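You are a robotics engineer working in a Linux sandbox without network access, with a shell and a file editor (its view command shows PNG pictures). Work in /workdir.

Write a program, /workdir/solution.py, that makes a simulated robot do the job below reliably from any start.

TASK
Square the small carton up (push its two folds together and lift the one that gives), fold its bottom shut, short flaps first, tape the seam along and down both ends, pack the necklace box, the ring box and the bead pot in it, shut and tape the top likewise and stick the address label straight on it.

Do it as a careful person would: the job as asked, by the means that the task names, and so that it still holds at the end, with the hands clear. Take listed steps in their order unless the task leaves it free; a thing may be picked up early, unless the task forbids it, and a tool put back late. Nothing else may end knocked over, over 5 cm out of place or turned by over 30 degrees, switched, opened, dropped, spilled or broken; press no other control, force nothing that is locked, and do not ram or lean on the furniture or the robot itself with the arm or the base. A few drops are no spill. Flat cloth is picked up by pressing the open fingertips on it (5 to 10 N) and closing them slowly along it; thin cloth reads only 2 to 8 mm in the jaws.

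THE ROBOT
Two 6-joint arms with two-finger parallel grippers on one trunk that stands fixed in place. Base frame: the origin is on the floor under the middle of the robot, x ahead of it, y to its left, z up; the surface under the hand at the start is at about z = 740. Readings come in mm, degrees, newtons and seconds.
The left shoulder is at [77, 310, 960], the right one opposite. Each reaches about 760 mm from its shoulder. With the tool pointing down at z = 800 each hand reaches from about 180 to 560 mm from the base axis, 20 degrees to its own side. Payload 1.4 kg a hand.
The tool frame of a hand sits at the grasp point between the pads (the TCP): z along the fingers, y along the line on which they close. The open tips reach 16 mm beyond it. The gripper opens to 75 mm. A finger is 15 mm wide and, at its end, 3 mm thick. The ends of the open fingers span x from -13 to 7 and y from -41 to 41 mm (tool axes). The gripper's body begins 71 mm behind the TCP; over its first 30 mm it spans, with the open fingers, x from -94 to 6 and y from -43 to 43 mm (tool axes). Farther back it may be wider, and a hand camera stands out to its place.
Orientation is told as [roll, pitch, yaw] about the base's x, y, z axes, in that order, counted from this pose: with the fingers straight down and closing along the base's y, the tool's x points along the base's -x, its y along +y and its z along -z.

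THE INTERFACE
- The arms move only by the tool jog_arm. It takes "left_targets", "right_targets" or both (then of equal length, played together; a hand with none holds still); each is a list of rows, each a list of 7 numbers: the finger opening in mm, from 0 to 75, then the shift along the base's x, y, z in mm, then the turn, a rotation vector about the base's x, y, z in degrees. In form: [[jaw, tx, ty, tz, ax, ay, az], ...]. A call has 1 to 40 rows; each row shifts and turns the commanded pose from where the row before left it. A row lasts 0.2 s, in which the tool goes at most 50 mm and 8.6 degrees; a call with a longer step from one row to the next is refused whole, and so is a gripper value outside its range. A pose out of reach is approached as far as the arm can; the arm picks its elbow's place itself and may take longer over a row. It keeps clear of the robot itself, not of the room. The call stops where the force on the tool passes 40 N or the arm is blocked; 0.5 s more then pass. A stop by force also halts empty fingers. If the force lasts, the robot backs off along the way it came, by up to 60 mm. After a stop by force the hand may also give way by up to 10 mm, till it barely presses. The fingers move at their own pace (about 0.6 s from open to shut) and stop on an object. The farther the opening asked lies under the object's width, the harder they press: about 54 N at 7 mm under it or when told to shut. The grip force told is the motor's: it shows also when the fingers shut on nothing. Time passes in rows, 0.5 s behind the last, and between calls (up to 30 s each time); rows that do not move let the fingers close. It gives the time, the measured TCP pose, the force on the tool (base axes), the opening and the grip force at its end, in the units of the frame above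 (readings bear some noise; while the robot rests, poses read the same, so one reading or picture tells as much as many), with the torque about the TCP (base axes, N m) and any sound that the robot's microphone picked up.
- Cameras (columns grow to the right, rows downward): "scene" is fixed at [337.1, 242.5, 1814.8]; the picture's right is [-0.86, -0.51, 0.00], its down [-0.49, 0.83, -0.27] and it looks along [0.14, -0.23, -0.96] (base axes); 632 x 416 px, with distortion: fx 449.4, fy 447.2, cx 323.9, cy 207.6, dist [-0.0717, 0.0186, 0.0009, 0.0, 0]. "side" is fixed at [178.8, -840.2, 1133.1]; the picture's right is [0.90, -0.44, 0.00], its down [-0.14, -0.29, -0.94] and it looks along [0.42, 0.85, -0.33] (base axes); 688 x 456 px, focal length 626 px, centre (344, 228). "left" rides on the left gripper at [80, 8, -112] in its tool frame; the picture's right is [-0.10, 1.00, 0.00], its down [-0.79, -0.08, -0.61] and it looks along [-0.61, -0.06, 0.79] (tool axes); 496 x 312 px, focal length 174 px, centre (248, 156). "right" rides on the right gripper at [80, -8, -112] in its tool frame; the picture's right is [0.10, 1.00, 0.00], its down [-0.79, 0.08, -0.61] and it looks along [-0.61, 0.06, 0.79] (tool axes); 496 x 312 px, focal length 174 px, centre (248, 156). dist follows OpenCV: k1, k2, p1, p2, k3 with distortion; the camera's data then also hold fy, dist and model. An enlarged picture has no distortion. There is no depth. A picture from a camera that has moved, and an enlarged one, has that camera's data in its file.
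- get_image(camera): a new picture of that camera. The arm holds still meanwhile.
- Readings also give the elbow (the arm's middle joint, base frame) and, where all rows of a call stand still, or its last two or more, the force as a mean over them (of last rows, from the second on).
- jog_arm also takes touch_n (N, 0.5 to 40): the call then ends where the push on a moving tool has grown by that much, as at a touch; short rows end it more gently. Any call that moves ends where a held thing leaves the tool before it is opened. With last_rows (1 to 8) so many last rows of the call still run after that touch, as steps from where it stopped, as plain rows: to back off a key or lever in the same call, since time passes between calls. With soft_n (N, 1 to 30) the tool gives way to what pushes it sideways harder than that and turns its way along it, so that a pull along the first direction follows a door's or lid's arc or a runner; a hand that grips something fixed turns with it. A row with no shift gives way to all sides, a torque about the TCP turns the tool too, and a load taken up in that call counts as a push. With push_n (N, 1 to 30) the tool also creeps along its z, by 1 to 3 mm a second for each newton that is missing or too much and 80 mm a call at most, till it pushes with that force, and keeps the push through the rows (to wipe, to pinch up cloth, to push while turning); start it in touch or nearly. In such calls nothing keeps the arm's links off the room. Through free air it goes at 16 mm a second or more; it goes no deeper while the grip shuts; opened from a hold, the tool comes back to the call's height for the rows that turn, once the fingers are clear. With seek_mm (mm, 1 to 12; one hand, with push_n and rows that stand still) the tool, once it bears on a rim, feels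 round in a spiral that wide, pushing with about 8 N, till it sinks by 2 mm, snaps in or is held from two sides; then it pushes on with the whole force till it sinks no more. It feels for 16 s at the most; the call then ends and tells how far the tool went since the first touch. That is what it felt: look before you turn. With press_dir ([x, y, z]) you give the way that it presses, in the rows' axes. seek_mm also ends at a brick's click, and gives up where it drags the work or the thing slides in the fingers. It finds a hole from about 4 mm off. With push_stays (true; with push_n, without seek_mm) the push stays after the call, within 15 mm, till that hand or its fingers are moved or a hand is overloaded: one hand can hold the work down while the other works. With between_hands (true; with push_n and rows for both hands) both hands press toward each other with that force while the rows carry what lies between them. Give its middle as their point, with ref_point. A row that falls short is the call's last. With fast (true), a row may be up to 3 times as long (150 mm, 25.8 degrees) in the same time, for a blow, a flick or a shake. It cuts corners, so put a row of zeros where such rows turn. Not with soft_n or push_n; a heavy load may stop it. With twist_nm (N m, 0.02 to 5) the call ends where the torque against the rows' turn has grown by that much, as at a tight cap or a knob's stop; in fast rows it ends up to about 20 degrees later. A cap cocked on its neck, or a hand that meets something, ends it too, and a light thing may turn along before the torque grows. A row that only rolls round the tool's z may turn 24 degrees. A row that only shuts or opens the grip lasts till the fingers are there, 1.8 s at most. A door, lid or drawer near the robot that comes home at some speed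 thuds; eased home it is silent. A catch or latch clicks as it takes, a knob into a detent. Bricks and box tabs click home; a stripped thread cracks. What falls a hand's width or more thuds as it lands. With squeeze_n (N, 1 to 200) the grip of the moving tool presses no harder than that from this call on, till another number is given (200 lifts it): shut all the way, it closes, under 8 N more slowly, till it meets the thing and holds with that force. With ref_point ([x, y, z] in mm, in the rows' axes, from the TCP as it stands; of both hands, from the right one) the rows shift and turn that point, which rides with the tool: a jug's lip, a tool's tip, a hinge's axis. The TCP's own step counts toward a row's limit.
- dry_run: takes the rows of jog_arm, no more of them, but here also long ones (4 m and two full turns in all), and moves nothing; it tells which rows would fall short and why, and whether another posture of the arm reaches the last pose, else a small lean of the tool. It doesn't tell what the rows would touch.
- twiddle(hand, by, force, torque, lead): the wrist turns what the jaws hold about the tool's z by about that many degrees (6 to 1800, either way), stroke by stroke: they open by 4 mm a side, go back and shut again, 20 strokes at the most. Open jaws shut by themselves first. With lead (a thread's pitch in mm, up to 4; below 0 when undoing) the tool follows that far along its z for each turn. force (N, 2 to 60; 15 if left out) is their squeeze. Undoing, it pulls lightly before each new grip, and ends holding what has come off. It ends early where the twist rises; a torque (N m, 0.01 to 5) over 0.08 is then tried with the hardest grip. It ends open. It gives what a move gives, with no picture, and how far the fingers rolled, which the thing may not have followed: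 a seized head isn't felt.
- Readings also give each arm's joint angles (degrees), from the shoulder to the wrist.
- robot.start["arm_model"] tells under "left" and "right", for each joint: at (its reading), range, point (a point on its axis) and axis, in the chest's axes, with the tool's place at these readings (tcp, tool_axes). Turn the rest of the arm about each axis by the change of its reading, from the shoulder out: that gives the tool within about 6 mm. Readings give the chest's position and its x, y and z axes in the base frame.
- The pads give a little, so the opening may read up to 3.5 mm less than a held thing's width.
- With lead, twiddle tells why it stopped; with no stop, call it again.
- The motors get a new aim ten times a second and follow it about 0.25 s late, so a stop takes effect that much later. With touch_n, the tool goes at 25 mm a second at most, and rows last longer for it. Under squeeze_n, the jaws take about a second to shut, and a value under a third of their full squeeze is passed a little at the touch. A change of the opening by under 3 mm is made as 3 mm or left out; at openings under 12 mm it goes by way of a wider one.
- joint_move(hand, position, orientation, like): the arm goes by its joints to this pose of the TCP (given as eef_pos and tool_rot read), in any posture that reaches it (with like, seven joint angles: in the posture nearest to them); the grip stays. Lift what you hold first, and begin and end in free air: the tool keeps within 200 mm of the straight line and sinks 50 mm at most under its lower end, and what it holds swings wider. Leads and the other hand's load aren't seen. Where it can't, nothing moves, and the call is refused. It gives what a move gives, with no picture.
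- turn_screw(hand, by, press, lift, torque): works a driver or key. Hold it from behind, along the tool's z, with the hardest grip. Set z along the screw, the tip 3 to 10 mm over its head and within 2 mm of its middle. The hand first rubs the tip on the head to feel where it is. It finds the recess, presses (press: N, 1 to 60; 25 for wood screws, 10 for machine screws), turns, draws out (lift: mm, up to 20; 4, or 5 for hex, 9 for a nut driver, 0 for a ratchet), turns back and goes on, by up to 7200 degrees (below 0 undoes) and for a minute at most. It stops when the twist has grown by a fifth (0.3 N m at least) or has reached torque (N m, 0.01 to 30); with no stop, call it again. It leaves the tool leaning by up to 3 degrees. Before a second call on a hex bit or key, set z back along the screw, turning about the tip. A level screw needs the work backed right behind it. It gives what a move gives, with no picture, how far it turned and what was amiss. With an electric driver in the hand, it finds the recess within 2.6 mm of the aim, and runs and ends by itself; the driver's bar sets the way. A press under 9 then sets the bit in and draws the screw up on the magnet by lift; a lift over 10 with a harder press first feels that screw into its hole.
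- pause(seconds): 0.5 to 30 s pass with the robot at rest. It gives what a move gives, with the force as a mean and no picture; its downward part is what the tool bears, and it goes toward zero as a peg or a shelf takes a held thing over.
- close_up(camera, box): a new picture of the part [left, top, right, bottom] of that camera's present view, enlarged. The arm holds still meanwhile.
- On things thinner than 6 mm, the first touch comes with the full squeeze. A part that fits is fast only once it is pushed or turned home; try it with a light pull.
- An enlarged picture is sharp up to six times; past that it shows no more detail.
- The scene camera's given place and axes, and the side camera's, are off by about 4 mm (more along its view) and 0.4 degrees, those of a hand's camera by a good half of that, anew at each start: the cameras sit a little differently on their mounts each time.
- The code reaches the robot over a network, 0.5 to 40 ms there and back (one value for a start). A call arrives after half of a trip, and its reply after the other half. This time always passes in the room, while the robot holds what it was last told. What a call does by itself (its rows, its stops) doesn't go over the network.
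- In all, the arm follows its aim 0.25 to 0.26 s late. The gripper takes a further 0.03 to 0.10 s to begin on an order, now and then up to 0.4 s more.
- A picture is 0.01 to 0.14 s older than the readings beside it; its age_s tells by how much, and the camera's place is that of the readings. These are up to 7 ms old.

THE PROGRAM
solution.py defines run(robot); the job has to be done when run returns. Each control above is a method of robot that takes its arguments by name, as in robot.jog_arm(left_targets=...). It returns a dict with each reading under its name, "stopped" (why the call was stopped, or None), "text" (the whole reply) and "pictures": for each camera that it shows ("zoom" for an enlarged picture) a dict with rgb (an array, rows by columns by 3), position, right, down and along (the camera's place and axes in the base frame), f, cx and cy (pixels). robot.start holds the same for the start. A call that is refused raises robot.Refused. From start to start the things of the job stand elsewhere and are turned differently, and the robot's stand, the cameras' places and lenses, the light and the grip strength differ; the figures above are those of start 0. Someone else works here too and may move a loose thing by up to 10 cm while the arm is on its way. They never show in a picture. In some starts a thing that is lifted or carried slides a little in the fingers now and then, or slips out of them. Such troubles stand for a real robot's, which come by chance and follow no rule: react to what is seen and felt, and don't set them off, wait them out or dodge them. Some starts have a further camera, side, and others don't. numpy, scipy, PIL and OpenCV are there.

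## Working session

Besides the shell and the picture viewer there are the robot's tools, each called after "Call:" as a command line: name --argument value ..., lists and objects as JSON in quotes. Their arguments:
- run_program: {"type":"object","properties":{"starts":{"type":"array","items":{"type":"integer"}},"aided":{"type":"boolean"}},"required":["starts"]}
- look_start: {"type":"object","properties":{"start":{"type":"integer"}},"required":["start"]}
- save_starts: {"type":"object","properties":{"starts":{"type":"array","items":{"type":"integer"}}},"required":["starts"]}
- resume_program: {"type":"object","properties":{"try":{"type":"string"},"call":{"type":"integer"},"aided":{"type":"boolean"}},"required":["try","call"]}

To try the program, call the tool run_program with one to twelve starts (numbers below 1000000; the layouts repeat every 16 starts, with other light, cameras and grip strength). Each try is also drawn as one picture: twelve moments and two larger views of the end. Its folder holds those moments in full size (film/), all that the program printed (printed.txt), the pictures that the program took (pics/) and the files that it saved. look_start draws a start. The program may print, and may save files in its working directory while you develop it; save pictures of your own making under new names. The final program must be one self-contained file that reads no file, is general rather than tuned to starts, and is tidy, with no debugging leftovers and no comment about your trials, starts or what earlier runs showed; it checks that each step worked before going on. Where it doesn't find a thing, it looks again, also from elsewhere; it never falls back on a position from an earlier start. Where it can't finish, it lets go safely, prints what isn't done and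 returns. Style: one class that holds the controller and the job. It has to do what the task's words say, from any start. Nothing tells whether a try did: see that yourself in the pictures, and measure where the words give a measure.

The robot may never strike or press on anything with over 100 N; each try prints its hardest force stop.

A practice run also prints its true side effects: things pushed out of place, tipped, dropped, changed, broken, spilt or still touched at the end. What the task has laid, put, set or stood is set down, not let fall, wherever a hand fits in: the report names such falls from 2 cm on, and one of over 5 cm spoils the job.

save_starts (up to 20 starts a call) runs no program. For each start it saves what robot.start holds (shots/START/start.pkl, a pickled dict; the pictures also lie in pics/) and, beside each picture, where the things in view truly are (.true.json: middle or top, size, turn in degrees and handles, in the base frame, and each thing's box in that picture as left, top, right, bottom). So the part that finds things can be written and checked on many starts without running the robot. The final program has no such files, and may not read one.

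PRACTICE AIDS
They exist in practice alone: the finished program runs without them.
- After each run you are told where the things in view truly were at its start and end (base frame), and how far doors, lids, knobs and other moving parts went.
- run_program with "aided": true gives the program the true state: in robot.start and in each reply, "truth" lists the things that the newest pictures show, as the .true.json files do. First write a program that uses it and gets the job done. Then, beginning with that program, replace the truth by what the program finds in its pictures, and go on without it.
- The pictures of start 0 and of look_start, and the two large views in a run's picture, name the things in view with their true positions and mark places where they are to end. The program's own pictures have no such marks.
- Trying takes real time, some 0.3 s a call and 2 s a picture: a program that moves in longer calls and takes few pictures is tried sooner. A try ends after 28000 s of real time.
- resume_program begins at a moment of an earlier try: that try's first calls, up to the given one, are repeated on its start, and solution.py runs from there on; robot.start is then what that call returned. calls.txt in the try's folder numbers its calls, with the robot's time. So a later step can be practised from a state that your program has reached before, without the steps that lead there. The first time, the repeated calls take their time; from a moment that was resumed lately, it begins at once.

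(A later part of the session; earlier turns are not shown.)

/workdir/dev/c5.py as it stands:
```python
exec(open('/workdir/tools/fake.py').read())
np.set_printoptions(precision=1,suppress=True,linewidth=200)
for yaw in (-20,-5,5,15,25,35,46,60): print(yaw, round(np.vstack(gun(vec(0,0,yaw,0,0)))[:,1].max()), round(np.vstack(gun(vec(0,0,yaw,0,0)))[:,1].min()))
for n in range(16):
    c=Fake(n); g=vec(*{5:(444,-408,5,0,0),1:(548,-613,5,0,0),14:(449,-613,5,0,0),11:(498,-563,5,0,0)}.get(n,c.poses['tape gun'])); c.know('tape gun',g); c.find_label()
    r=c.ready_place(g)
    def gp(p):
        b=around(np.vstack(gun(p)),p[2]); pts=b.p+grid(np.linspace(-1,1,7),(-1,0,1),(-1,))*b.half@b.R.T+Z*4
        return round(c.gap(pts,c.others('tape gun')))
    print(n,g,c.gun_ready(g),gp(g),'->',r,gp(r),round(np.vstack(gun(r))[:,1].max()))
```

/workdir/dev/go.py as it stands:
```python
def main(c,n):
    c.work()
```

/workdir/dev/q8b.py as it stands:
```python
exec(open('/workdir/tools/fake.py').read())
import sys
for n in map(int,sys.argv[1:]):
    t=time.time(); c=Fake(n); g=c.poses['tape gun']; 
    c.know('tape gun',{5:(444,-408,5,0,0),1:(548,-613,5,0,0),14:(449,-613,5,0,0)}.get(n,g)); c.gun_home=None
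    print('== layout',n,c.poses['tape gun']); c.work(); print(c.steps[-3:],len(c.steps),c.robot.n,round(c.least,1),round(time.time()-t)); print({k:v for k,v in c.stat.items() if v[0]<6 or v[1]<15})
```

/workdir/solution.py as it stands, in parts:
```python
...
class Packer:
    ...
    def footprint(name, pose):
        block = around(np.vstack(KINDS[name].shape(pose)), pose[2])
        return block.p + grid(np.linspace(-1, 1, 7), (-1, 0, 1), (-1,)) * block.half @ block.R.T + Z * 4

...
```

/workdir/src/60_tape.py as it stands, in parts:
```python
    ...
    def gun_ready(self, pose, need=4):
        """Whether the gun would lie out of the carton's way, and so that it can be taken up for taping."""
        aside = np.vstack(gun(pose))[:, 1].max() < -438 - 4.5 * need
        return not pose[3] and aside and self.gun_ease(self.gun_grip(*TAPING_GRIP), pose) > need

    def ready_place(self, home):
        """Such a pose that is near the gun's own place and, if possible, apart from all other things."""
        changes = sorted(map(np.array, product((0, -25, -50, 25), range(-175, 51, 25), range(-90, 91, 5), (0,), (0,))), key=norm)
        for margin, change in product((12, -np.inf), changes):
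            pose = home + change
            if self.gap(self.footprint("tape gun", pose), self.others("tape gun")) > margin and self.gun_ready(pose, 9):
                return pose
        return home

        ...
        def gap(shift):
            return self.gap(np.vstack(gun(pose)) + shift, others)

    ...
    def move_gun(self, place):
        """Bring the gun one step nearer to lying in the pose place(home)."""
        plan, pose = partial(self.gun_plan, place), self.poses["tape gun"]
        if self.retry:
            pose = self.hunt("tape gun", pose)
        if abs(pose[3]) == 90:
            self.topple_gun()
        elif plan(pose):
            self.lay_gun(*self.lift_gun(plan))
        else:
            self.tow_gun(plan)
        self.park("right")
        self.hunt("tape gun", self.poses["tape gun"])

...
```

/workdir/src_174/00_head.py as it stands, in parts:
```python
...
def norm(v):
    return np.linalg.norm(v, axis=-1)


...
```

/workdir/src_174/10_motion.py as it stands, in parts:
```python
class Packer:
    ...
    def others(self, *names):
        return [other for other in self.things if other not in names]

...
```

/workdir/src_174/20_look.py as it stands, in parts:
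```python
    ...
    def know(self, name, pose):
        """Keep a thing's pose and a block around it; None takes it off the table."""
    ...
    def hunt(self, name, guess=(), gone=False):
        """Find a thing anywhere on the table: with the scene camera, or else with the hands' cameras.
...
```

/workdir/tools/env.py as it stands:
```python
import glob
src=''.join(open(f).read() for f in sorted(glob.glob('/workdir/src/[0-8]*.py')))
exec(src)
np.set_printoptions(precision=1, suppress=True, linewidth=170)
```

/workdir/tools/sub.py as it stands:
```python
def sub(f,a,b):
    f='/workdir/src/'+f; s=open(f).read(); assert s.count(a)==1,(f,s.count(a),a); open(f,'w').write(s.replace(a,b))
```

```bash
cd /workdir; cat src/20_look.py; cat mk.sh; cat lg.sh
```

```text
    # ---------------------------------------------------------------- looking

    def view(self, camera, picture):
        """Make a view of a picture: the camera's true place, colours against the table top's, the robot masked."""
        colour = np.log(cv2.GaussianBlur(picture["rgb"].astype(np.float32), (0, 0), 0.7) + 6)
        view = View(np.array(picture["position"]), np.column_stack([picture[key] for key in ("right", "down", "along")]),
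                    picture["f"], vec(picture["cx"], picture["cy"]),
                    colour[..., 0] - colour[..., 1], colour[..., 1] - colour[..., 2], colour[..., 1])
        if camera in SIDE:
            view = self.mounted(camera, view, self.reading(camera), self.skew[camera])
        else:
            view = view._replace(p=view.p + self.scene_error)
        parts = []
        for hand in SIDE:
            p, R = self.pose(hand)
            own = hand_parts(self.width(hand))[:3 if hand == camera else 5]
            parts += [p + grown(part, 5 if hand == camera else 10) @ R.T for part in own]
            if hand != camera:
                parts += [point + grid(*[(-50, 50)] * 3) for point in spine(hand, joints_for(hand, p, R))]
                parts += [grown(wrist_motor(hand, p, R), 12)]
        free = silhouette(view, [part for part in parts if ((part - view.p) @ view.R)[:, 2].min() > 5]) == 0
        top = silhouette(view, [grid((x, x + 50), (y, y + 50), (TABLE,))
                                for x, y in product(range(350, 700, 50), range(-650, 400, 50))
                                if (vec(x, y, TABLE) - view.p) @ view.R[:, 2] > 80]) > 0
        top &= free & (np.abs(view.red) < 0.2) & (np.abs(view.yellow - 0.05) < 0.25) & (view.light > np.log(70))
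        top &= view.red + view.yellow < 0.35            # the card is warmer than that under any colour cast
        if top.mean() > 0.08 or camera not in self.tints:
            self.tints[camera] = [np.median(channel[top if top.any() else free]) for channel in view[4:7]]
        red, yellow, light = (channel - tint for channel, tint in zip(view[4:7], self.tints[camera]))
        return View(*view[:4], red, yellow, light, free, np.log(255 + 6) - self.tints[camera][2])

    @staticmethod
    def mounted(hand, view, reading, skew):
        """A hand camera's view, moved from its reported place to its true one."""
        p, R = chain(hand, joints_for(hand, *reading) + skew[:6])[2:]
        change = R @ reading[1].T
        return view._replace(p=p + skew[6:9] + R @ skew[9:] + change @ (view.p - reading[0]), R=change @ view.R)

    def look(self, camera):
        return self.view(camera, self.call("get_image", camera=camera)["pictures"][camera])

    def overview(self, point=None, size=None):
        """An undistorted picture by the scene camera: of all that it sees, or of a stretch around a point."""
        whole = self.scene["rgb"].shape[1::-1]
        box = vec(0, 0, *whole)
        if point is not None:
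            ray = point - self.scene["position"] - self.scene_error
            local = np.array([self.scene[key] for key in ("right", "down", "along")]) @ ray
            middle = local[:2] / local[2] * self.scene["f"] + (self.scene["cx"], self.scene["cy"])
            half = np.minimum(vec(whole[0] / whole[1], 1) * self.scene["f"] * size / 2 / local[2], box[2:] / 2)
            middle = np.clip(middle, half, whole - half)
            box = np.concatenate([middle - half, middle + half])
        return self.view("scene", self.call("close_up", camera="scene", box=[int(v) for v in box])["pictures"]["zoom"])

    def viewpoints(self, hand, point, distances, heights=(50, 62, 74, 86)):
        """Ways from which the hand's camera sees a point above the fingers, with their joint angles."""
        found = []
        for distance, height, bearing, roll in product(distances, heights, range(0, 360, 20), range(0, 360, 30)):
            towards = level(bearing) * cos(height) - Z * sin(height)
            R = axes(towards, level(roll) + Z * 0.01) @ turn(Y, 10)
            way = touch(point - towards * distance, R, 75, at=LENS)
            q = self.joints(hand, way)
            if (q > RANGE[:, 0] + 10).all() and (q < RANGE[:, 1] - 10).all() and q[2] > BEND + 25:
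                found.append((way, q))
        return found

    def look_at(self, hand, point, distance, wish=lambda way: 0.0, **options):
        """Take a picture of a point with a hand, from the nearest good place."""
        here = self.joints(hand, self.way[hand])
        choices = self.viewpoints(hand, point, (distance, distance * 1.2), **options)
        for way, _ in sorted(choices, key=lambda choice: wish(choice[0]) + 0.3 * norm(choice[1] - here)):
            if self.fits(hand, way):
                self.travel(hand, way)
                return self.look(hand)
        raise Trouble(f"the {hand} hand finds no place to look from")

    def know(self, name, pose):
        """Keep a thing's pose and a block around it; None takes it off the table."""
        self.poses.pop(name, None)
        self.things.pop(name, None)
        if pose is not None:
            parts = placed([LABEL_ROOM], *pose) if name == "label" else KINDS[name].shape(pose)
            parts = parts[2:5] if name == "tape gun" else [np.vstack(parts)]
            self.poses[name], self.things[name] = vec(*pose), [around(part, pose[2]) for part in parts]

    def sight(self, view, name, but=()):
        """A view with the mask of a thing's colour, and where neither the robot nor another thing interferes."""
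        shapes = {other: KINDS[other].shape(pose) for other, pose in self.poses.items() if other not in (name, *but)}
        others = [grown(part, 4) for parts in shapes.values() for part in parts]
        if "carton" in shapes:                          # its dark inside, too
            others.append(np.vstack(shapes["carton"]))
        mask = KINDS[name].colour(view)
        known = view.free & (silhouette(view, [part for part in others if ((part - view.p) @ view.R[:, 2]).min() > 5]) == 0)
        if name == "carton" and self.packed:
            inside = silhouette(view, placed([grid((-88, 88), (-58, 58), (0, 62))], *self.poses["carton"][:3]))
            mask, known = np.maximum(mask, inside), known & ~((inside > 0) & table_colour(view))
        if name in ("bead pot", "ring box", "feeder", "carton"):
            known &= silhouette(view, self.patches(view, limit=1000 if name == "feeder" else 720)) > 0
        return view, mask, known

    def patches(self, view, near=None, within=None, limit=1000):
        """Squares that cover the table top, or its part near a point, in front of a camera."""
        middles = grid(np.arange(200, limit, 20), np.arange(-900, 800, 20), (TABLE,))
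        middles = middles[(middles - view.p) @ view.R[:, 2] > 40]
        if near is not None:
            middles = middles[norm(middles[:, :2] - near[:2]) < within]
        return [middle + grid((-10, 10), (-10, 10), (0,)) for middle in middles if self.inland(middle) > 10]

    def inland(self, point):
        """How far a point lies inside the table top's outline."""
        return cv2.pointPolygonTest(self.top, (float(point[0]), float(point[1])), True)

    def find_table(self, *views):
        sheet = np.stack(np.meshgrid(np.arange(0, 1300, 4.0), np.arange(-1100, 1000, 4.0), TABLE), axis=-1)[:, :, 0]
        plain = np.any([(sample(view, table_colour(view) & view.free, sheet) > 0.5)
                        & (norm(sheet - view.p) < 2 * (view.p[2] - TABLE)) for view in views], axis=0)
        plain = cv2.morphologyEx(plain.astype(np.uint8), cv2.MORPH_OPEN, np.ones((5, 5)))
        _, regions, stats, _ = cv2.connectedComponentsWithStats(plain)
        if len(stats) < 2:
            raise Trouble("the table isn't seen")
        self.top = cv2.convexHull(sheet[regions == 1 + stats[1:, cv2.CC_STAT_AREA].argmax()][:, :2].astype(np.float32))

    def locate(self, name, views, guess, within=0, spread=(12, 12, 6), turns=None, but=()):
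        """A thing's pose in some views, looked for within a distance of a guess; and how badly it matches."""
        kind = KINDS[name]
        sights = [self.sight(view, name, but) for view in views]
        if within:
            turns = period_of(name, guess) / 2 if turns is None else turns
            region = self.patches(views[0], vec(*guess), within)
            guess = search(sights[0], kind.shape, guess, guess[2] + np.arange(-turns, turns + 1, 7.5), region, kind.shades)
        pose, _, misfit = fit(sights, kind.shape, guess, spread, shades=kind.shades)
        if name == "tape gun":              # the roll alone doesn't tell how the gun is turned
            (roller, G), (view, mask, known) = gun_frame(pose), sights[0]
            handle = sample(view, mask * known, roller + grid(range(-285, -184, 10), (0,), (30,))[None] @ G.T)
            misfit = max(misfit, 0.55 * ((handle > 0.7).sum() < 3))
        return pose, misfit

    def spot(self, name, view, guess, within):
        """Locate a thing in a view, whichever way up it is."""
        found = []
        for rest, reach in product(sorted(KINDS[name].rests, key=lambda rest: rest != tuple(guess[3:])), (0, within)):
            pose, misfit = self.locate(name, [view], (*guess[:3], *rest), reach, but=("flat carton",) * (name in GOODS))
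            found.append((pose, misfit + 0.04 * any(rest)))
            if misfit < 0.12:
                break
        return min(found, key=lambda each: each[1])

    def hunt(self, name, guess=(), gone=False):
        """Find a thing anywhere on the table: with the scene camera, or else with the hands' cameras.

        If it has been seen to be gone from the guess, the scene camera isn't believed to see it there."""
        self.know(name, None)
        view = self.overview()
        pose, misfit = self.spot(name, view, guess if len(guess) else MIDDLE, 1500)
        likely = [pose[:2]] if misfit < 0.6 else [vec(*guess[:2])] if len(guess) else []
        misfit += gone and norm(pose[:2] - guess[:2]) < 20

        def remoteness(place):
            shown = sample(view, view.free, vec(*place, 0) + grid(*[range(-120, 121, 40)] * 2, (TABLE,))[None]).mean()
            return 600 * shown + sum(norm(place - other) for other in likely)

        places = likely + sorted(map(np.array, product((400, 580), range(-560, 400, 180))), key=remoteness)
        while misfit > 0.4 and places:
            pose, misfit = self.glance(name, places.pop(0), pose[2])
        if misfit > 0.4:
            raise Trouble(f"the {name} isn't found")
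        self.know(name, pose)
        return pose

    def glance(self, name, place, yaw):
        """Look for a thing around a place with the nearer hand; what is seen badly or off the middle is looked at again."""
        for _ in range(3):
            hand = "left" if place[1] > -100 else "right"
            self.park(OTHER[hand])
            view = self.look_at(hand, vec(*place, TABLE), 300,        # from high up, and with the thing lying across the picture
                                lambda way: -0.5 * (way.p + way.R @ LENS)[2] - 60 * abs(way.R[:, 1] @ level(yaw)))
            pose, misfit = self.spot(name, view, (*place, yaw), 200); log('glance', place, pose, misfit)
            if misfit > 0.5 or misfit < 0.3 and norm(pose[:2] - place) < 60:
                break
            place, yaw = pose[:2], pose[2]
        return pose, misfit

    def is_there(self, hand, name, within):
        """Measure a thing under a hand with its camera; tells whether it is about where it was thought to be.

        If that camera keeps missing what other pictures show, they are believed."""
        before, missed = self.poses[name], self.overlooked[hand, name]
        if missed > 2:
            return True
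        pose, misfit = self.spot(name, self.look(hand), before, 130); log('seen', name, pose, misfit)
        if misfit > (0.5 if norm((pose - before)[:2]) < 12 else 0.35):
            self.overlooked[hand, name] += 1
            self.go(hand, self.shifted(hand, Z * 50))
            self.park(hand)
            self.hunt(name, before, gone=not missed)
            return False
        period = period_of(name, pose)
        pose[2] = nearest(pose[2], before[2], period) if period > 45 else before[2]
        self.know(name, pose)
        return norm(pose - before) < within

    def confirm(self, view=None):
        """Make sure that the carton still stands where it was measured, as far as the arms let it be seen."""
        name = "carton" if "carton" in self.poses else "flat carton"
        middle = self.things[name][0].p
        view, card, known = self.sight(view or self.overview(middle, 620), "carton", but=("flat carton",))
        cover = silhouette(view, KINDS[name].shape(self.poses[name])) > 0
        pixel = norm(middle - view.p) / view.f
        close = cv2.blur(cover.astype(np.float32), (int(120 / pixel),) * 2) > 0.01
        loads = [grown(self.way[hand].p + load @ self.way[hand].R.T, 10) for hand, load in self.held.items() if len(load)]
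        wrong = known & close & (silhouette(view, loads) == 0) & np.where(cover, table_colour(view), card > 0.5)
        wrong = cv2.morphologyEx(wrong.astype(np.uint8), cv2.MORPH_OPEN, np.ones((int(12 / pixel),) * 2)); log('confirm', round(wrong.sum() * pixel ** 2))
        if wrong.sum() * pixel ** 2 > 900:
            raise Trouble("the carton has been moved")

    def survey(self):
        """Find the table and all things on it, and learn where the hands truly are."""
        self.things["unknown"] = [Block(vec(520, 0, TABLE), np.eye(3), vec(280, 900, 75))]
        self.park(*sorted(SIDE, key=lambda hand: -SIDE[hand] * self.way[hand].p[1]))
        view = self.overview()
        self.find_table(view)
        missing = []
        for name in ("tape gun", "flat carton", "feeder", *GOODS):
            pose, misfit = self.locate(name, [view], (*MIDDLE, *KINDS[name].rests[0]), 1500)
            if misfit < 0.4:
                self.know(name, pose)
            elif name != "flat carton":
                missing.append(name)
        self.measure_flat()
        if not missing:
            del self.things["unknown"]
        for hand in SIDE:
            self.calibrate(hand)
        self.find_table(view, *map(self.look, SIDE))
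        self.centre_frame()
        for name in missing:
            self.hunt(name)
        self.find_label()
        self.things.pop("unknown", None)
        sweep = grid(np.linspace(-106, 106, 9), np.linspace(-75, 150, 8), (50,))
        self.rolling = max(ROLLING, key=lambda place: min(self.gap(placed([sweep], *place)[0], FIXED), 45))
        self.surveyed = True

    def centre_frame(self):
        """What both arms seem to stand off their places is the scene camera's error: shift the frame by that."""
        by = -np.mean([skew[6:9] for skew in self.skew.values()], axis=0) * vec(1, 1, 0)
        self.scene_error = self.scene_error + by
        self.top += by[:2].astype(np.float32)
        for hand in SIDE:
            self.skew[hand][6:9] += by
            self.way[hand] = self.shifted(hand, by)
        for name, pose in list(self.poses.items()):
            self.know(name, (*pose[:2] + by[:2], *pose[2:]))

    def measure_flat(self):
        """Measure the flat carton; the slots between its upper flaps tell which end is which."""
        x, y, yaw = self.poses["flat carton"] if "flat carton" in self.poses else self.hunt("flat carton")
        view = self.overview(vec(x, y, TABLE) + 70 * level(yaw), 520)
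        pose, misfit = self.locate("flat carton", [view], (x, y, yaw), 130, turns=30)
        if misfit > 0.15:
            pose = self.hunt("flat carton", (x, y, yaw))
            view = self.overview(vec(*pose[:2], TABLE) + 70 * level(pose[2]), 520)
        ends = [pose, vec(*pose[:2] + 140 * level(pose[2])[:2], pose[2] + 180)]
        slots = grid(np.arange(33, 48), (-105, -90, -75, 75, 90, 105), (12,))
        dark = [sample(view, view.light, placed([slots], *end)[0].reshape(-1, 6, 3)).min(axis=0).mean() for end in ends]
        pose = self.locate("flat carton", [view], ends[int(np.argmin(dark))])[0]
        self.know("flat carton", (*pose[:2], nearest(pose[2], -80)))

    def calibrate(self, hand):
        """Learn how the arm differs from its readings, from pictures of the flat carton in many postures."""
        for _ in range(3):
            pose = self.poses["flat carton"]
            choices = self.viewpoints(hand, vec(*pose[:2], TABLE) + 70 * level(pose[2]), (290, 350, 410), (38, 50, 62, 74, 86))
            choices = [choice for choice in choices if self.fits(hand, choice[0])]
            chosen, shots = [], []
            for _ in range(min(7, len(choices))):
                chosen.append(max(choices, key=lambda choice: min(
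                    [norm((choice[1] - q) * vec(0.5, 1, 1, 1, 1.5, 0.6)) for _, q in chosen] or [-abs(choice[1][5])])))
            for way, _ in sorted(chosen, key=lambda choice: choice[1][5]):
                self.travel(hand, way)
                shots.append((self.look(hand), self.reading(hand)))
            self.park(hand)
            self.measure_flat()
            skew, agreeing = self.skew_from(hand, shots)
            if agreeing >= 4 and norm(self.poses["flat carton"] - pose) < 3:
                self.skew[hand] = skew
                self.way[hand] = Way(*self.place(hand, joints_for(hand, *self.asked[hand])), 75, NONE, NONE)
                return
        raise Trouble(f"the {hand} arm can't be calibrated")

    def skew_from(self, hand, shots):
        """The skew that explains pictures of the flat carton, and how many of them agree with it."""
        parts = KINDS["flat carton"].shape(self.poses["flat carton"])

        def misses(skew):
            out = [skew / SKEW_SPREAD]
            for (view, reading), seen, weight in matches:
                true = self.mounted(hand, view, reading, skew)
                out.append(0.3 * weight @ np.concatenate([true.p - seen.p, turn_vector(true.R @ seen.R.T)]))
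            return np.concatenate(out)

        skew = np.zeros(12)
        for blurs, spread, limit in (((10, 7, 4, 2), 1.0, 0.1), ((7, 4, 2), 0.6, 0.06), ((4, 2, 1, 1), 0.6, 0.03)):
            matches = []
            for shot in shots:
                view = self.mounted(hand, *shot, skew)
                change, information, misfit = fit([self.sight(view, "flat carton")], lambda _: parts, np.zeros(6),
                                                  vec(12, 12, 12, 3, 3, 3) * spread, blurs, nudged)
                if misfit < limit:
                    matches.append((shot, nudged(view, change), np.linalg.cholesky(information).T))
            skew = least_squares(misses, skew, loss="cauchy", f_scale=1.5).x
        return skew, int((norm(misses(skew)[12:].reshape(-1, 6)) < 4).sum())

#!/bin/bash
cd /workdir; cat src/[0-8]*.py src/90_dev.py "$@" > solution.py; mkdir -p /tmp/mk; cd /tmp/mk; python3 -c "import runpy; runpy.run_path('/workdir/solution.py')" && (python3 -m pyflakes /workdir/solution.py 2>/dev/null | grep -i undefined; echo built)
#!/bin/bash
# lg.sh run [exclude-regex]
cd /workdir; for r in runs/$1_start*; do echo "== $r"; grep -v 't#' $r/log.txt | grep -vE "^confirm [0-9]{1,2}$|heard: rip$|${2:-^zzz}" | awk '/IK#/{if(!(($1) in s)){s[$1]=1;print};next}{print}' | cut -c1-190; done
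```

```bash
cd /workdir; ./lg.sh 175 | awk '/== runs\/175_start161/{f=1} f' | tail -70; cat tools/fake.py; cat dev/c2.py
```

```text
seen tape gun [ 544.  -616.5   26.5    0.     0. ] 0.02
TROUBLE #534 the tape gun has been moved ['tape:1979', 'tape_seam:1935', 'lift_gun:1761', 'pick:1097', 'way:1758']
   m#541 0.04 [ 445 -111  -36    0   -1   85   85   38   38   90]  wall None bot None None None None top None None None None
STEP #542 1081s lay the tape gun ready
tow [ 544.  -616.5   26.5    0.     0. ] [ 510.  -430.    26.5    0.     0. ]
   m#549 0.04 [ 446 -111  -36    0   -1   85   85   38   38   90]  wall None bot None None None None top None None None None
STEP #550 1098s lay the tape gun ready
seen tape gun [ 509.4 -426.   -21.1    0.     0. ] 0.06
seen tape gun [ 514.6 -427.   -20.8    0.     0. ] 0.03
SLID [-6.7  8.1  0.   0.   0.   7. ] 0.04
   m#569 0.04 [ 445 -111  -36    0   -2   85   85   38   38   90]  wall None bot None None None None top None None None None
STEP #570 1125s tape the top
seen tape gun [ 535.5 -612.1   24.6    0.     0. ] 0.02
seen tape gun [ 535.  -612.1   24.7    0.     0. ] 0.02
   !#618 heard: rip, rip
   !#642 heard: snap
   m#657 0.03 [ 445 -111  -36    0    0   90   90   90   90   90]  wall None bot None None None None top None None None None
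tape [21 20 18 19 20 18 19 18 18 17 18 17 17 17 15 16 13 14 14 14 13 12 12 12 14]
tape [23 22 23 24 22 22 22 22]
tape [18 17 18 17 17 16 17 17]
   m#665 0.03 [ 445 -111  -35    0   -2   90   90   90   90   90]  wall None bot None None None None top None None None None
STEP #666 1269s stick the label on
axle 1 6.55
   m#677 0.03 [ 438 -193  -54    0   -1   90   90   90   90   90]  wall None bot None None None None top None None None None
TROUBLE #689 the label isn't in the hand ['stick_label:2091']
   m#695 0.03 [ 437 -193  -54    0   -1   90   90   90   90   90]  wall None bot None None None None top None None None None
STEP #696 1336s stick the label on
   m#735 0.08 [ 437 -192  -54    0   -1   90   90   90   90   90]  wall None bot None None None None top None None None None
label [ 2.1 -2.4  1.3] 0.01
   m#737 0.07 [ 435 -193  -53    0   -1   90   90   90   90   90]  wall None bot None None None None top None None None None
STEP #738 1417s put the tape gun back
seen tape gun [ 549.8 -617.9   25.8    0.     0. ] 0.07
TROUBLE #740 the tape gun has been moved ['move_gun:1901', 'lift_gun:1761', 'pick:1097', 'way:1758']
   m#746 0.07 [ 436 -192  -54    0    0   90   90   90   90   90]  wall None bot None None None None top None None None None
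STEP #747 1433s put the tape gun back
seen tape gun [ 549.5 -618.8   25.6    0.     0. ] 0.08
TROUBLE #750 the tape gun has been moved ['move_gun:1901', 'lift_gun:1761', 'pick:1097', 'way:1758']
   m#756 0.07 [ 436 -192  -54    0    1   90   90   90   90   90]  wall None bot None None None None top None None None None
STEP #757 1446s put the tape gun back
seen tape gun [ 551.5 -618.    25.6    0.     0. ] 0.08
TROUBLE #760 the tape gun has been moved ['move_gun:1901', 'lift_gun:1761', 'pick:1097', 'way:1758']
   m#766 0.07 [ 437 -191  -53    0    0   90   90   90   90   90]  wall None bot None None None None top None None None None
STEP #767 1460s put the tape gun back
seen tape gun [ 551.9 -618.6   25.5    0.     0. ] 0.08
TROUBLE #770 the tape gun has been moved ['move_gun:1901', 'lift_gun:1761', 'pick:1097', 'way:1758']
   m#776 0.07 [ 436 -192  -54    0   -1   90   90   90   90   90]  wall None bot None None None None top None None None None
STEP #777 1473s put the tape gun back
seen tape gun [ 554.8 -618.5   25.5    0.     0. ] 0.12
TROUBLE #780 the tape gun has been moved ['move_gun:1901', 'lift_gun:1761', 'pick:1097', 'way:1758']
   m#786 0.07 [ 436 -192  -53    0   -2   90   90   90   90   90]  wall None bot None None None None top None None None None
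STEP #787 1486s put the tape gun back
seen tape gun [ 547.5 -619.1   25.7    0.     0. ] 0.07
TROUBLE #790 the tape gun has been moved ['move_gun:1901', 'lift_gun:1761', 'pick:1097', 'way:1758']
   m#796 0.07 [ 436 -192  -54    0    0   90   90   90   90   90]  wall None bot None None None None top None None None None
STEP #797 1500s put the tape gun back
seen tape gun [ 547.5 -618.7   25.7    0.     0. ] 0.06
TROUBLE #800 the tape gun has been moved ['move_gun:1901', 'lift_gun:1761', 'pick:1097', 'way:1758']
   m#806 0.07 [ 436 -192  -54    0    1   90   90   90   90   90]  wall None bot None None None None top None None None None
STEP #807 1513s put the tape gun back
seen tape gun [ 553.8 -618.3   25.7    0.     0. ] 0.1
TROUBLE #810 the tape gun has been moved ['move_gun:1901', 'lift_gun:1761', 'pick:1097', 'way:1758']
   m#816 0.07 [ 436 -192  -53    0   -1   90   90   90   90   90]  wall None bot None None None None top None None None None
STEP #817 1526s put the tape gun back
seen tape gun [ 545.5 -618.8   25.6    0.     0. ] 0.06
seen tape gun [ 545.5 -619.    25.6    0.     0. ] 0.08
via blocked
SLID [-1.  13.3  0.   0.   0.   6.7] 0.04
   m#838 0.07 [ 436 -192  -53    0   -2   90   90   90   90   90]  wall None bot None None None None top None None None None
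STEP #839 1554s None
END cpu 122.43
exec(open('/workdir/tools/env.py').read())
import traceback, pickle, json, time
log=lambda *a:None
class FakeRobot:
    class Refused(Exception): pass
    def __init__(s,n):
        s.start=pickle.load(open(f'/workdir/shots/{n}/start.pkl','rb')); s.r={k:v for k,v in s.start.items() if k!='pictures'}; s.n=0; s.rows=0
    def jog_arm(s,left_targets=None,right_targets=None,**kw):
        s.n+=1
        for h,rows in (('left',left_targets),('right',right_targets)):
            if rows is None: continue
            assert 1<=len(rows)<=40
            p=np.array(s.r[h+'_eef_pos'],float); R=Rotation.from_euler('xyz',s.r[h+'_tool_rot'],degrees=True).as_matrix()
            for r in rows:
                assert norm(vec(*r[1:4]))<=50 and norm(vec(*r[4:]))<=8.6 and 0<=r[0]<=75,r
                p=p+r[1:4]; R=turn(r[4:])@R
            s.r[h+'_eef_pos']=p; s.r[h+'_tool_rot']=Rotation.from_matrix(R).as_euler('xyz',degrees=True); s.r[h+'_width']=max(rows[-1][0],getattr(s,'thick',0))
        s.rows+=len(left_targets or right_targets)
        return dict(s.r,text='',stopped=None)
class Fake(Packer):
    def __init__(s,n):
        super().__init__(FakeRobot(n)); d=json.load(open(f'/workdir/shots/{n}/pics/000_scene.true.json')); s.T={t['name']:t for t in (d if isinstance(d,list) else d['things'])}
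        for cam in ('side','left','right'):
            try: d=json.load(open(f'/workdir/shots/{n}/pics/000_{cam}.true.json'))
            except Exception: continue
            for t in (d if isinstance(d,list) else d['things']): s.T.setdefault(t['name'],t)
        s.top=np.array([[250,-800],[1000,-800],[1000,560],[250,560]],np.float32)
        P=lambda k:(*s.T[k]['centre'][:2],s.T[k]['yaw'])
        for k,name in (('red tape gun','tape gun'),('small carton','flat carton'),*[(g,g) for g in GOODS]):
            if k in s.T: s.know(name,(*P(k),*KINDS[name].rests[0]))
            elif name=='tape gun': s.know(name,(520,-520,5,0,0))
            elif name=='flat carton': s.know(name,{8:(475,-180,-90),11:(419,-271,-63)}.get(n%16,(450,-150,-90)))
            else: pass
        x,y,yaw=P('address label'); s.label=(x,y,yaw); s.know('feeder',(*(vec(x,y,0)-38*level(yaw-90))[:2],yaw)); s.gun_home=s.poses.get('tape gun'); s.least=99
    def trace(s,*a): pass
    def anchor(s,h): s.adrift.discard(h)
    def reading(s,h): return s.command(h,s.way[h]._replace(force=NONE,torque=NONE)) if h in s.way else super().reading(h)
    trace_label=note_tape=confirm=follow_gun=trace
    def survey(s):
        s.find_label(); s.surveyed=True; sweep=grid(np.linspace(-106,106,9),np.linspace(-75,150,8),(50,)); s.rolling=max(ROLLING,key=lambda place:min(s.gap(placed([sweep],*place)[0],FIXED),45))
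    def measure(s):
        if 'flat carton' in s.poses: s.know('flat carton',None)
    def packed_in(s,name,felt=False): s.packed[name]=NONE; return True
    def find_label(s): s.know("label",(*s.label[:2],s.label[2]+90)); return vec(*s.label[:2],815),s.label[2]+90
    def label_stuck(s): return True
    def sight(s,*a): pass
    def next_step(s):
        r=super().next_step()
        if r: s.robot.thick=22 if 'tape' in r[0] and 'slide' not in r[0] else 0 if 'pack' in r[0] or 'square' in r[0] else 2; s.steps=getattr(s,'steps',[])+[r[0]]
        return r
    def look(s,c): return View(*[0]*8)
    def overview(s,*a): return View(*[0]*8)
    def locate(s,name,views,guess,*a,**k): return vec(*guess),0.05
    def measure_flat(s): pass
    def hunt(s,*a,**k): pass
    def tip(s,h,at=TIP):
        p=super().tip(h,at)
        if at is NIB:
            l=s.tip('left'); return l+unit(p-l)*(337 if p[2]<800 else 320)
        return p
    def pick(s,hand,name,plan):
        s.robot.thick=21 if name=='tape gun' else size_of(name,s.poses[name])[1]-1; r=super().pick(hand,name,plan); s.robot.thick=22*(name=='tape gun'); return r
    def move(s,left=None,right=None,**kw):
        for h,ws in (('left',left),('right',right)):
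            for w in ([] if ws is None else [ws] if isinstance(ws,Way) else ws):
                q=s.joints(h,w); sl=leeway(h,q); s.least=min(s.least,sl)
                fn=[f.name for f in traceback.extract_stack()]
                if 'travel' in fn: continue
                name=[n for n in fn if n not in ('move','go','settle','dab','run','let_go')][-1]+('T' if s.seams else '')+h[0]
                d=s.__dict__.setdefault('stat',{}).setdefault(name,[99,99,'',0,0,0]); c1,c0=s.command(h,w),s.command(h,w._replace(force=NONE,torque=NONE)); d[4]=max(d[4],round(norm(turn_vector(c1[1]@c0[1].T)))); d[5]=np.maximum(d[5],np.abs(joints_for(h,*c1)-joints_for(h,*c0)).round()); d[3]=max(d[3],round(norm(s.command(h,w)[0]-s.command(h,w._replace(force=NONE,torque=NONE))[0])))
                d[0]=min(d[0],round(sl))
                pts=s.hand_points(h,*w[:3]); skip={'lift_gun':['tape gun'],'lay_gun':['tape gun'],'take_label':['label','feeder']}.get(name[:-1].rstrip('T'),[])
                for t in s.things:
                    if t in FIXED and t not in skip or t in GOODS and name[:4] not in ('pick','set_'):
                        g=s.gap(pts,[t])
                        if g<d[1]: d[1]=round(g); d[2]=t
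        return super().move(left,right,**kw)
class _U(pickle.Unpickler):
    def persistent_load(self, n): return globals()[n]
def restored(name,n=2):
    c=Fake(n); d,kw=_U(open(f'/workdir/ck/{name}.pkl','rb')).load(); c.__dict__.update(d); c.robot.r=dict(c.read); return c

fit=lambda s,sh,g,sp:(vec(*g),0,0)
sample=lambda v,i,p:np.tile(vec(0,0,1,1,1,0,0),(len(p),1))
exec(open('/workdir/tools/replay.py').read())
import sys
def setup(run):
    N=numbered(run); c=Packer(FakeRobot(0)); ks=sorted(N)
    c.scene=picture(f'/workdir/runs/{run}/pics/000_scene.png')
    for h in SIDE:
        s=SIDE[h]; w=touch(vec(230,540*s,990),turn(Z,50*s)@turn(Y,-20)@DOWN,75); c.read[h+'_eef_pos']=w.p; c.read[h+'_tool_rot']=Rotation.from_matrix(w.R@DOWN).as_euler('xyz',degrees=True)
    view,_=view_of(c,N[ks[0]]); c.find_table(view)
    for name in ("tape gun","flat carton","feeder",*GOODS):
        pose,m=c.locate(name,[view],(*MIDDLE,*KINDS[name].rests[0]),1500)
        if m<0.4: c.know(name,pose)
    v,_=view_of(c,N[ks[1]]); c.overview=lambda *a:v; c.measure_flat()
    return c,N
def shots_of(c,N,hand,k=0):
    keep=dict(c.read); out=[]
    for f in [f for f in N.values() if f.endswith(hand+'.png')][7*k:7*k+7]:
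        v,rgb=view_of(c,f); out.append((v,c.reading(hand)))
    c.read=keep; return out
if __name__=='__main__':
    _fit=fit
    def fit(*a,**k):
        r=_fit(*a,**k)
        if len(r[0])==6: print('   ',r[0].round(1),round(r[2],3))
        return r
    np.set_printoptions(precision=1,suppress=True,linewidth=200)
    for run in sys.argv[1:]:
        c,N=setup(run); print(run,c.poses['flat carton'])
        for hand in ('right',):
            print(hand,c.skew_from(hand,shots_of(c,N,hand)))
```

```bash
cd /workdir; cp -r src src_175; python3 dev/c5.py | tail -16; python3 - <<'E'
exec(open('/workdir/tools/sub.py').read())
sub('60_tape.py','''        """Such a pose that is near the gun's own place and, if possible, apart from all other things."""
''','''        """Such a pose near the gun's own place, with some reach to spare and, if possible, apart from all other things."""
''')
sub('60_tape.py','''            if self.gap(self.footprint("tape gun", pose), self.others("tape gun")) > margin and self.gun_ready(pose, 9):
                return pose
''','''            if (self.gap(self.footprint("tape gun", pose), self.others("tape gun")) > margin
                    and self.gun_ready(pose, 9) and self.gun_ready(pose + (20, -15, 0, 0, 0))):
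                return pose
''')
sub('60_tape.py','''        if self.retry:
            pose = self.hunt("tape gun", pose)
''','''        if self.retry:                      # by turns, believe the scene camera and what the hand's camera saw last
            seen = self.hunt("tape gun", pose)
            pose = pose if self.retry % 2 and norm(seen - pose) < 25 else seen
            self.know("tape gun", pose)
''')
E
./mk.sh dev/go.py; python3 dev/c5.py | tail -16
```

```text
0 [ 520. -520.    5.    0.    0.] False 38 -> [ 520. -570.   30.    0.    0.] 28 -492
1 [ 548. -613.    5.    0.    0.] False 100 -> [ 523. -588.   25.    0.    0.] 73 -513
2 [ 520. -520.    5.    0.    0.] False 94 -> [ 520. -570.   30.    0.    0.] 100 -492
3 [ 520. -520.    5.    0.    0.] False 100 -> [ 520. -570.   30.    0.    0.] 100 -492
4 [ 499. -513.    5.    0.    0.] False 70 -> [ 499. -563.   25.    0.    0.] 73 -488
5 [ 444. -408.    5.    0.    0.] False 45 -> [ 444. -558.   25.    0.    0.] 100 -483
6 [ 520. -520.    5.    0.    0.] False 100 -> [ 520. -570.   30.    0.    0.] 100 -492
7 [ 520. -520.    5.    0.    0.] False 100 -> [ 520. -570.   30.    0.    0.] 100 -492
8 [ 520. -520.    5.    0.    0.] False 36 -> [ 520. -570.   30.    0.    0.] 35 -492
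9 [ 448. -613.    5.    0.    0.] False 24 -> [ 448. -613.   20.    0.    0.] 25 -541
10 [ 520. -520.    5.    0.    0.] False 36 -> [ 520. -570.   30.    0.    0.] 35 -492
11 [ 498. -563.    5.    0.    0.] False -4 -> [ 498. -588.   25.    0.    0.] 17 -513
12 [ 520. -520.    5.    0.    0.] False 100 -> [ 520. -570.   30.    0.    0.] 100 -492
13 [ 520. -520.    5.    0.    0.] False 63 -> [ 520. -570.   30.    0.    0.] 56 -492
14 [ 449. -613.    5.    0.    0.] False 100 -> [ 449. -613.   20.    0.    0.] 95 -541
15 [ 499. -463.    5.    0.    0.] False 65 -> [ 499. -563.   25.    0.    0.] 100 -488
built
0 [ 520. -520.    5.    0.    0.] False 38 -> [ 520. -570.   30.    0.    0.] 28 -492
1 [ 548. -613.    5.    0.    0.] False 100 -> [ 498. -588.   25.    0.    0.] 67 -513
2 [ 520. -520.    5.    0.    0.] False 94 -> [ 520. -570.   30.    0.    0.] 100 -492
3 [ 520. -520.    5.    0.    0.] False 100 -> [ 520. -570.   30.    0.    0.] 100 -492
4 [ 499. -513.    5.    0.    0.] False 70 -> [ 499. -563.   25.    0.    0.] 73 -488
5 [ 444. -408.    5.    0.    0.] False 45 -> [ 444. -558.   25.    0.    0.] 100 -483
6 [ 520. -520.    5.    0.    0.] False 100 -> [ 520. -570.   30.    0.    0.] 100 -492
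7 [ 520. -520.    5.    0.    0.] False 100 -> [ 520. -570.   30.    0.    0.] 100 -492
8 [ 520. -520.    5.    0.    0.] False 36 -> [ 520. -570.   30.    0.    0.] 35 -492
9 [ 448. -613.    5.    0.    0.] False 24 -> [ 448. -613.   20.    0.    0.] 25 -541
10 [ 520. -520.    5.    0.    0.] False 36 -> [ 520. -570.   30.    0.    0.] 35 -492
11 [ 498. -563.    5.    0.    0.] False -4 -> [ 498. -588.   25.    0.    0.] 17 -513
12 [ 520. -520.    5.    0.    0.] False 100 -> [ 520. -570.   30.    0.    0.] 100 -492
13 [ 520. -520.    5.    0.    0.] False 63 -> [ 520. -570.   30.    0.    0.] 56 -492
14 [ 449. -613.    5.    0.    0.] False 100 -> [ 449. -613.   20.    0.    0.] 95 -541
15 [ 499. -463.    5.    0.    0.] False 65 -> [ 499. -563.   25.    0.    0.] 100 -488
```

```bash
cd /workdir; ./mk.sh dev/go.py && timeout 550 python3 dev/q8b.py 1 14 2>&1 | tail -30
```

```text
built
== layout 1 [ 548. -613.    5.    0.    0.]
The carton is packed, taped and labelled.
['tape the top', 'stick the label on', 'put the tape gun back'] 24 437 4.5 54
{'pickr': [11, -11, 'tape gun', 0, 0, array([0., 0., 0., 0., 0., 0.])], 'square_upr': [14, 8, 'tape gun', 108, 24, array([ 5.,  2.,  3., 15., 13.,  2.])], 'pickTr': [11, -11, 'tape gun', 0, 0, array([0., 0., 0., 0., 0., 0.])]}
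== layout 14 [ 449. -613.    5.    0.    0.]
The carton is packed, taped and labelled.
['slide the carton to where it can tape the top', 'tape the top', 'stick the label on'] 23 424 5.8 54
{'pickr': [13, -11, 'tape gun', 0, 0, array([0., 0., 0., 0., 0., 0.])], 'pickl': [21, 13, 'label', 0, 0, array([0., 0., 0., 0., 0., 0.])], 'square_upl': [41, 5, 'label', 82, 16, array([ 4.,  2.,  3., 12.,  6.,  3.])], 'bend_overl': [42, 6, 'label', 28, 5, array([1., 2., 0., 3., 1., 1.])], 'carryTl': [15, 6, 'label', 56, 11, array([0., 1., 2., 8., 2., 2.])], 'pickTr': [8, -11, 'tape gun', 0, 0, array([0., 0., 0., 0., 0., 0.])], 'bendTl': [7, 3, 'label', 79, 14, array([0., 3., 2., 9., 1., 1.])]}
```

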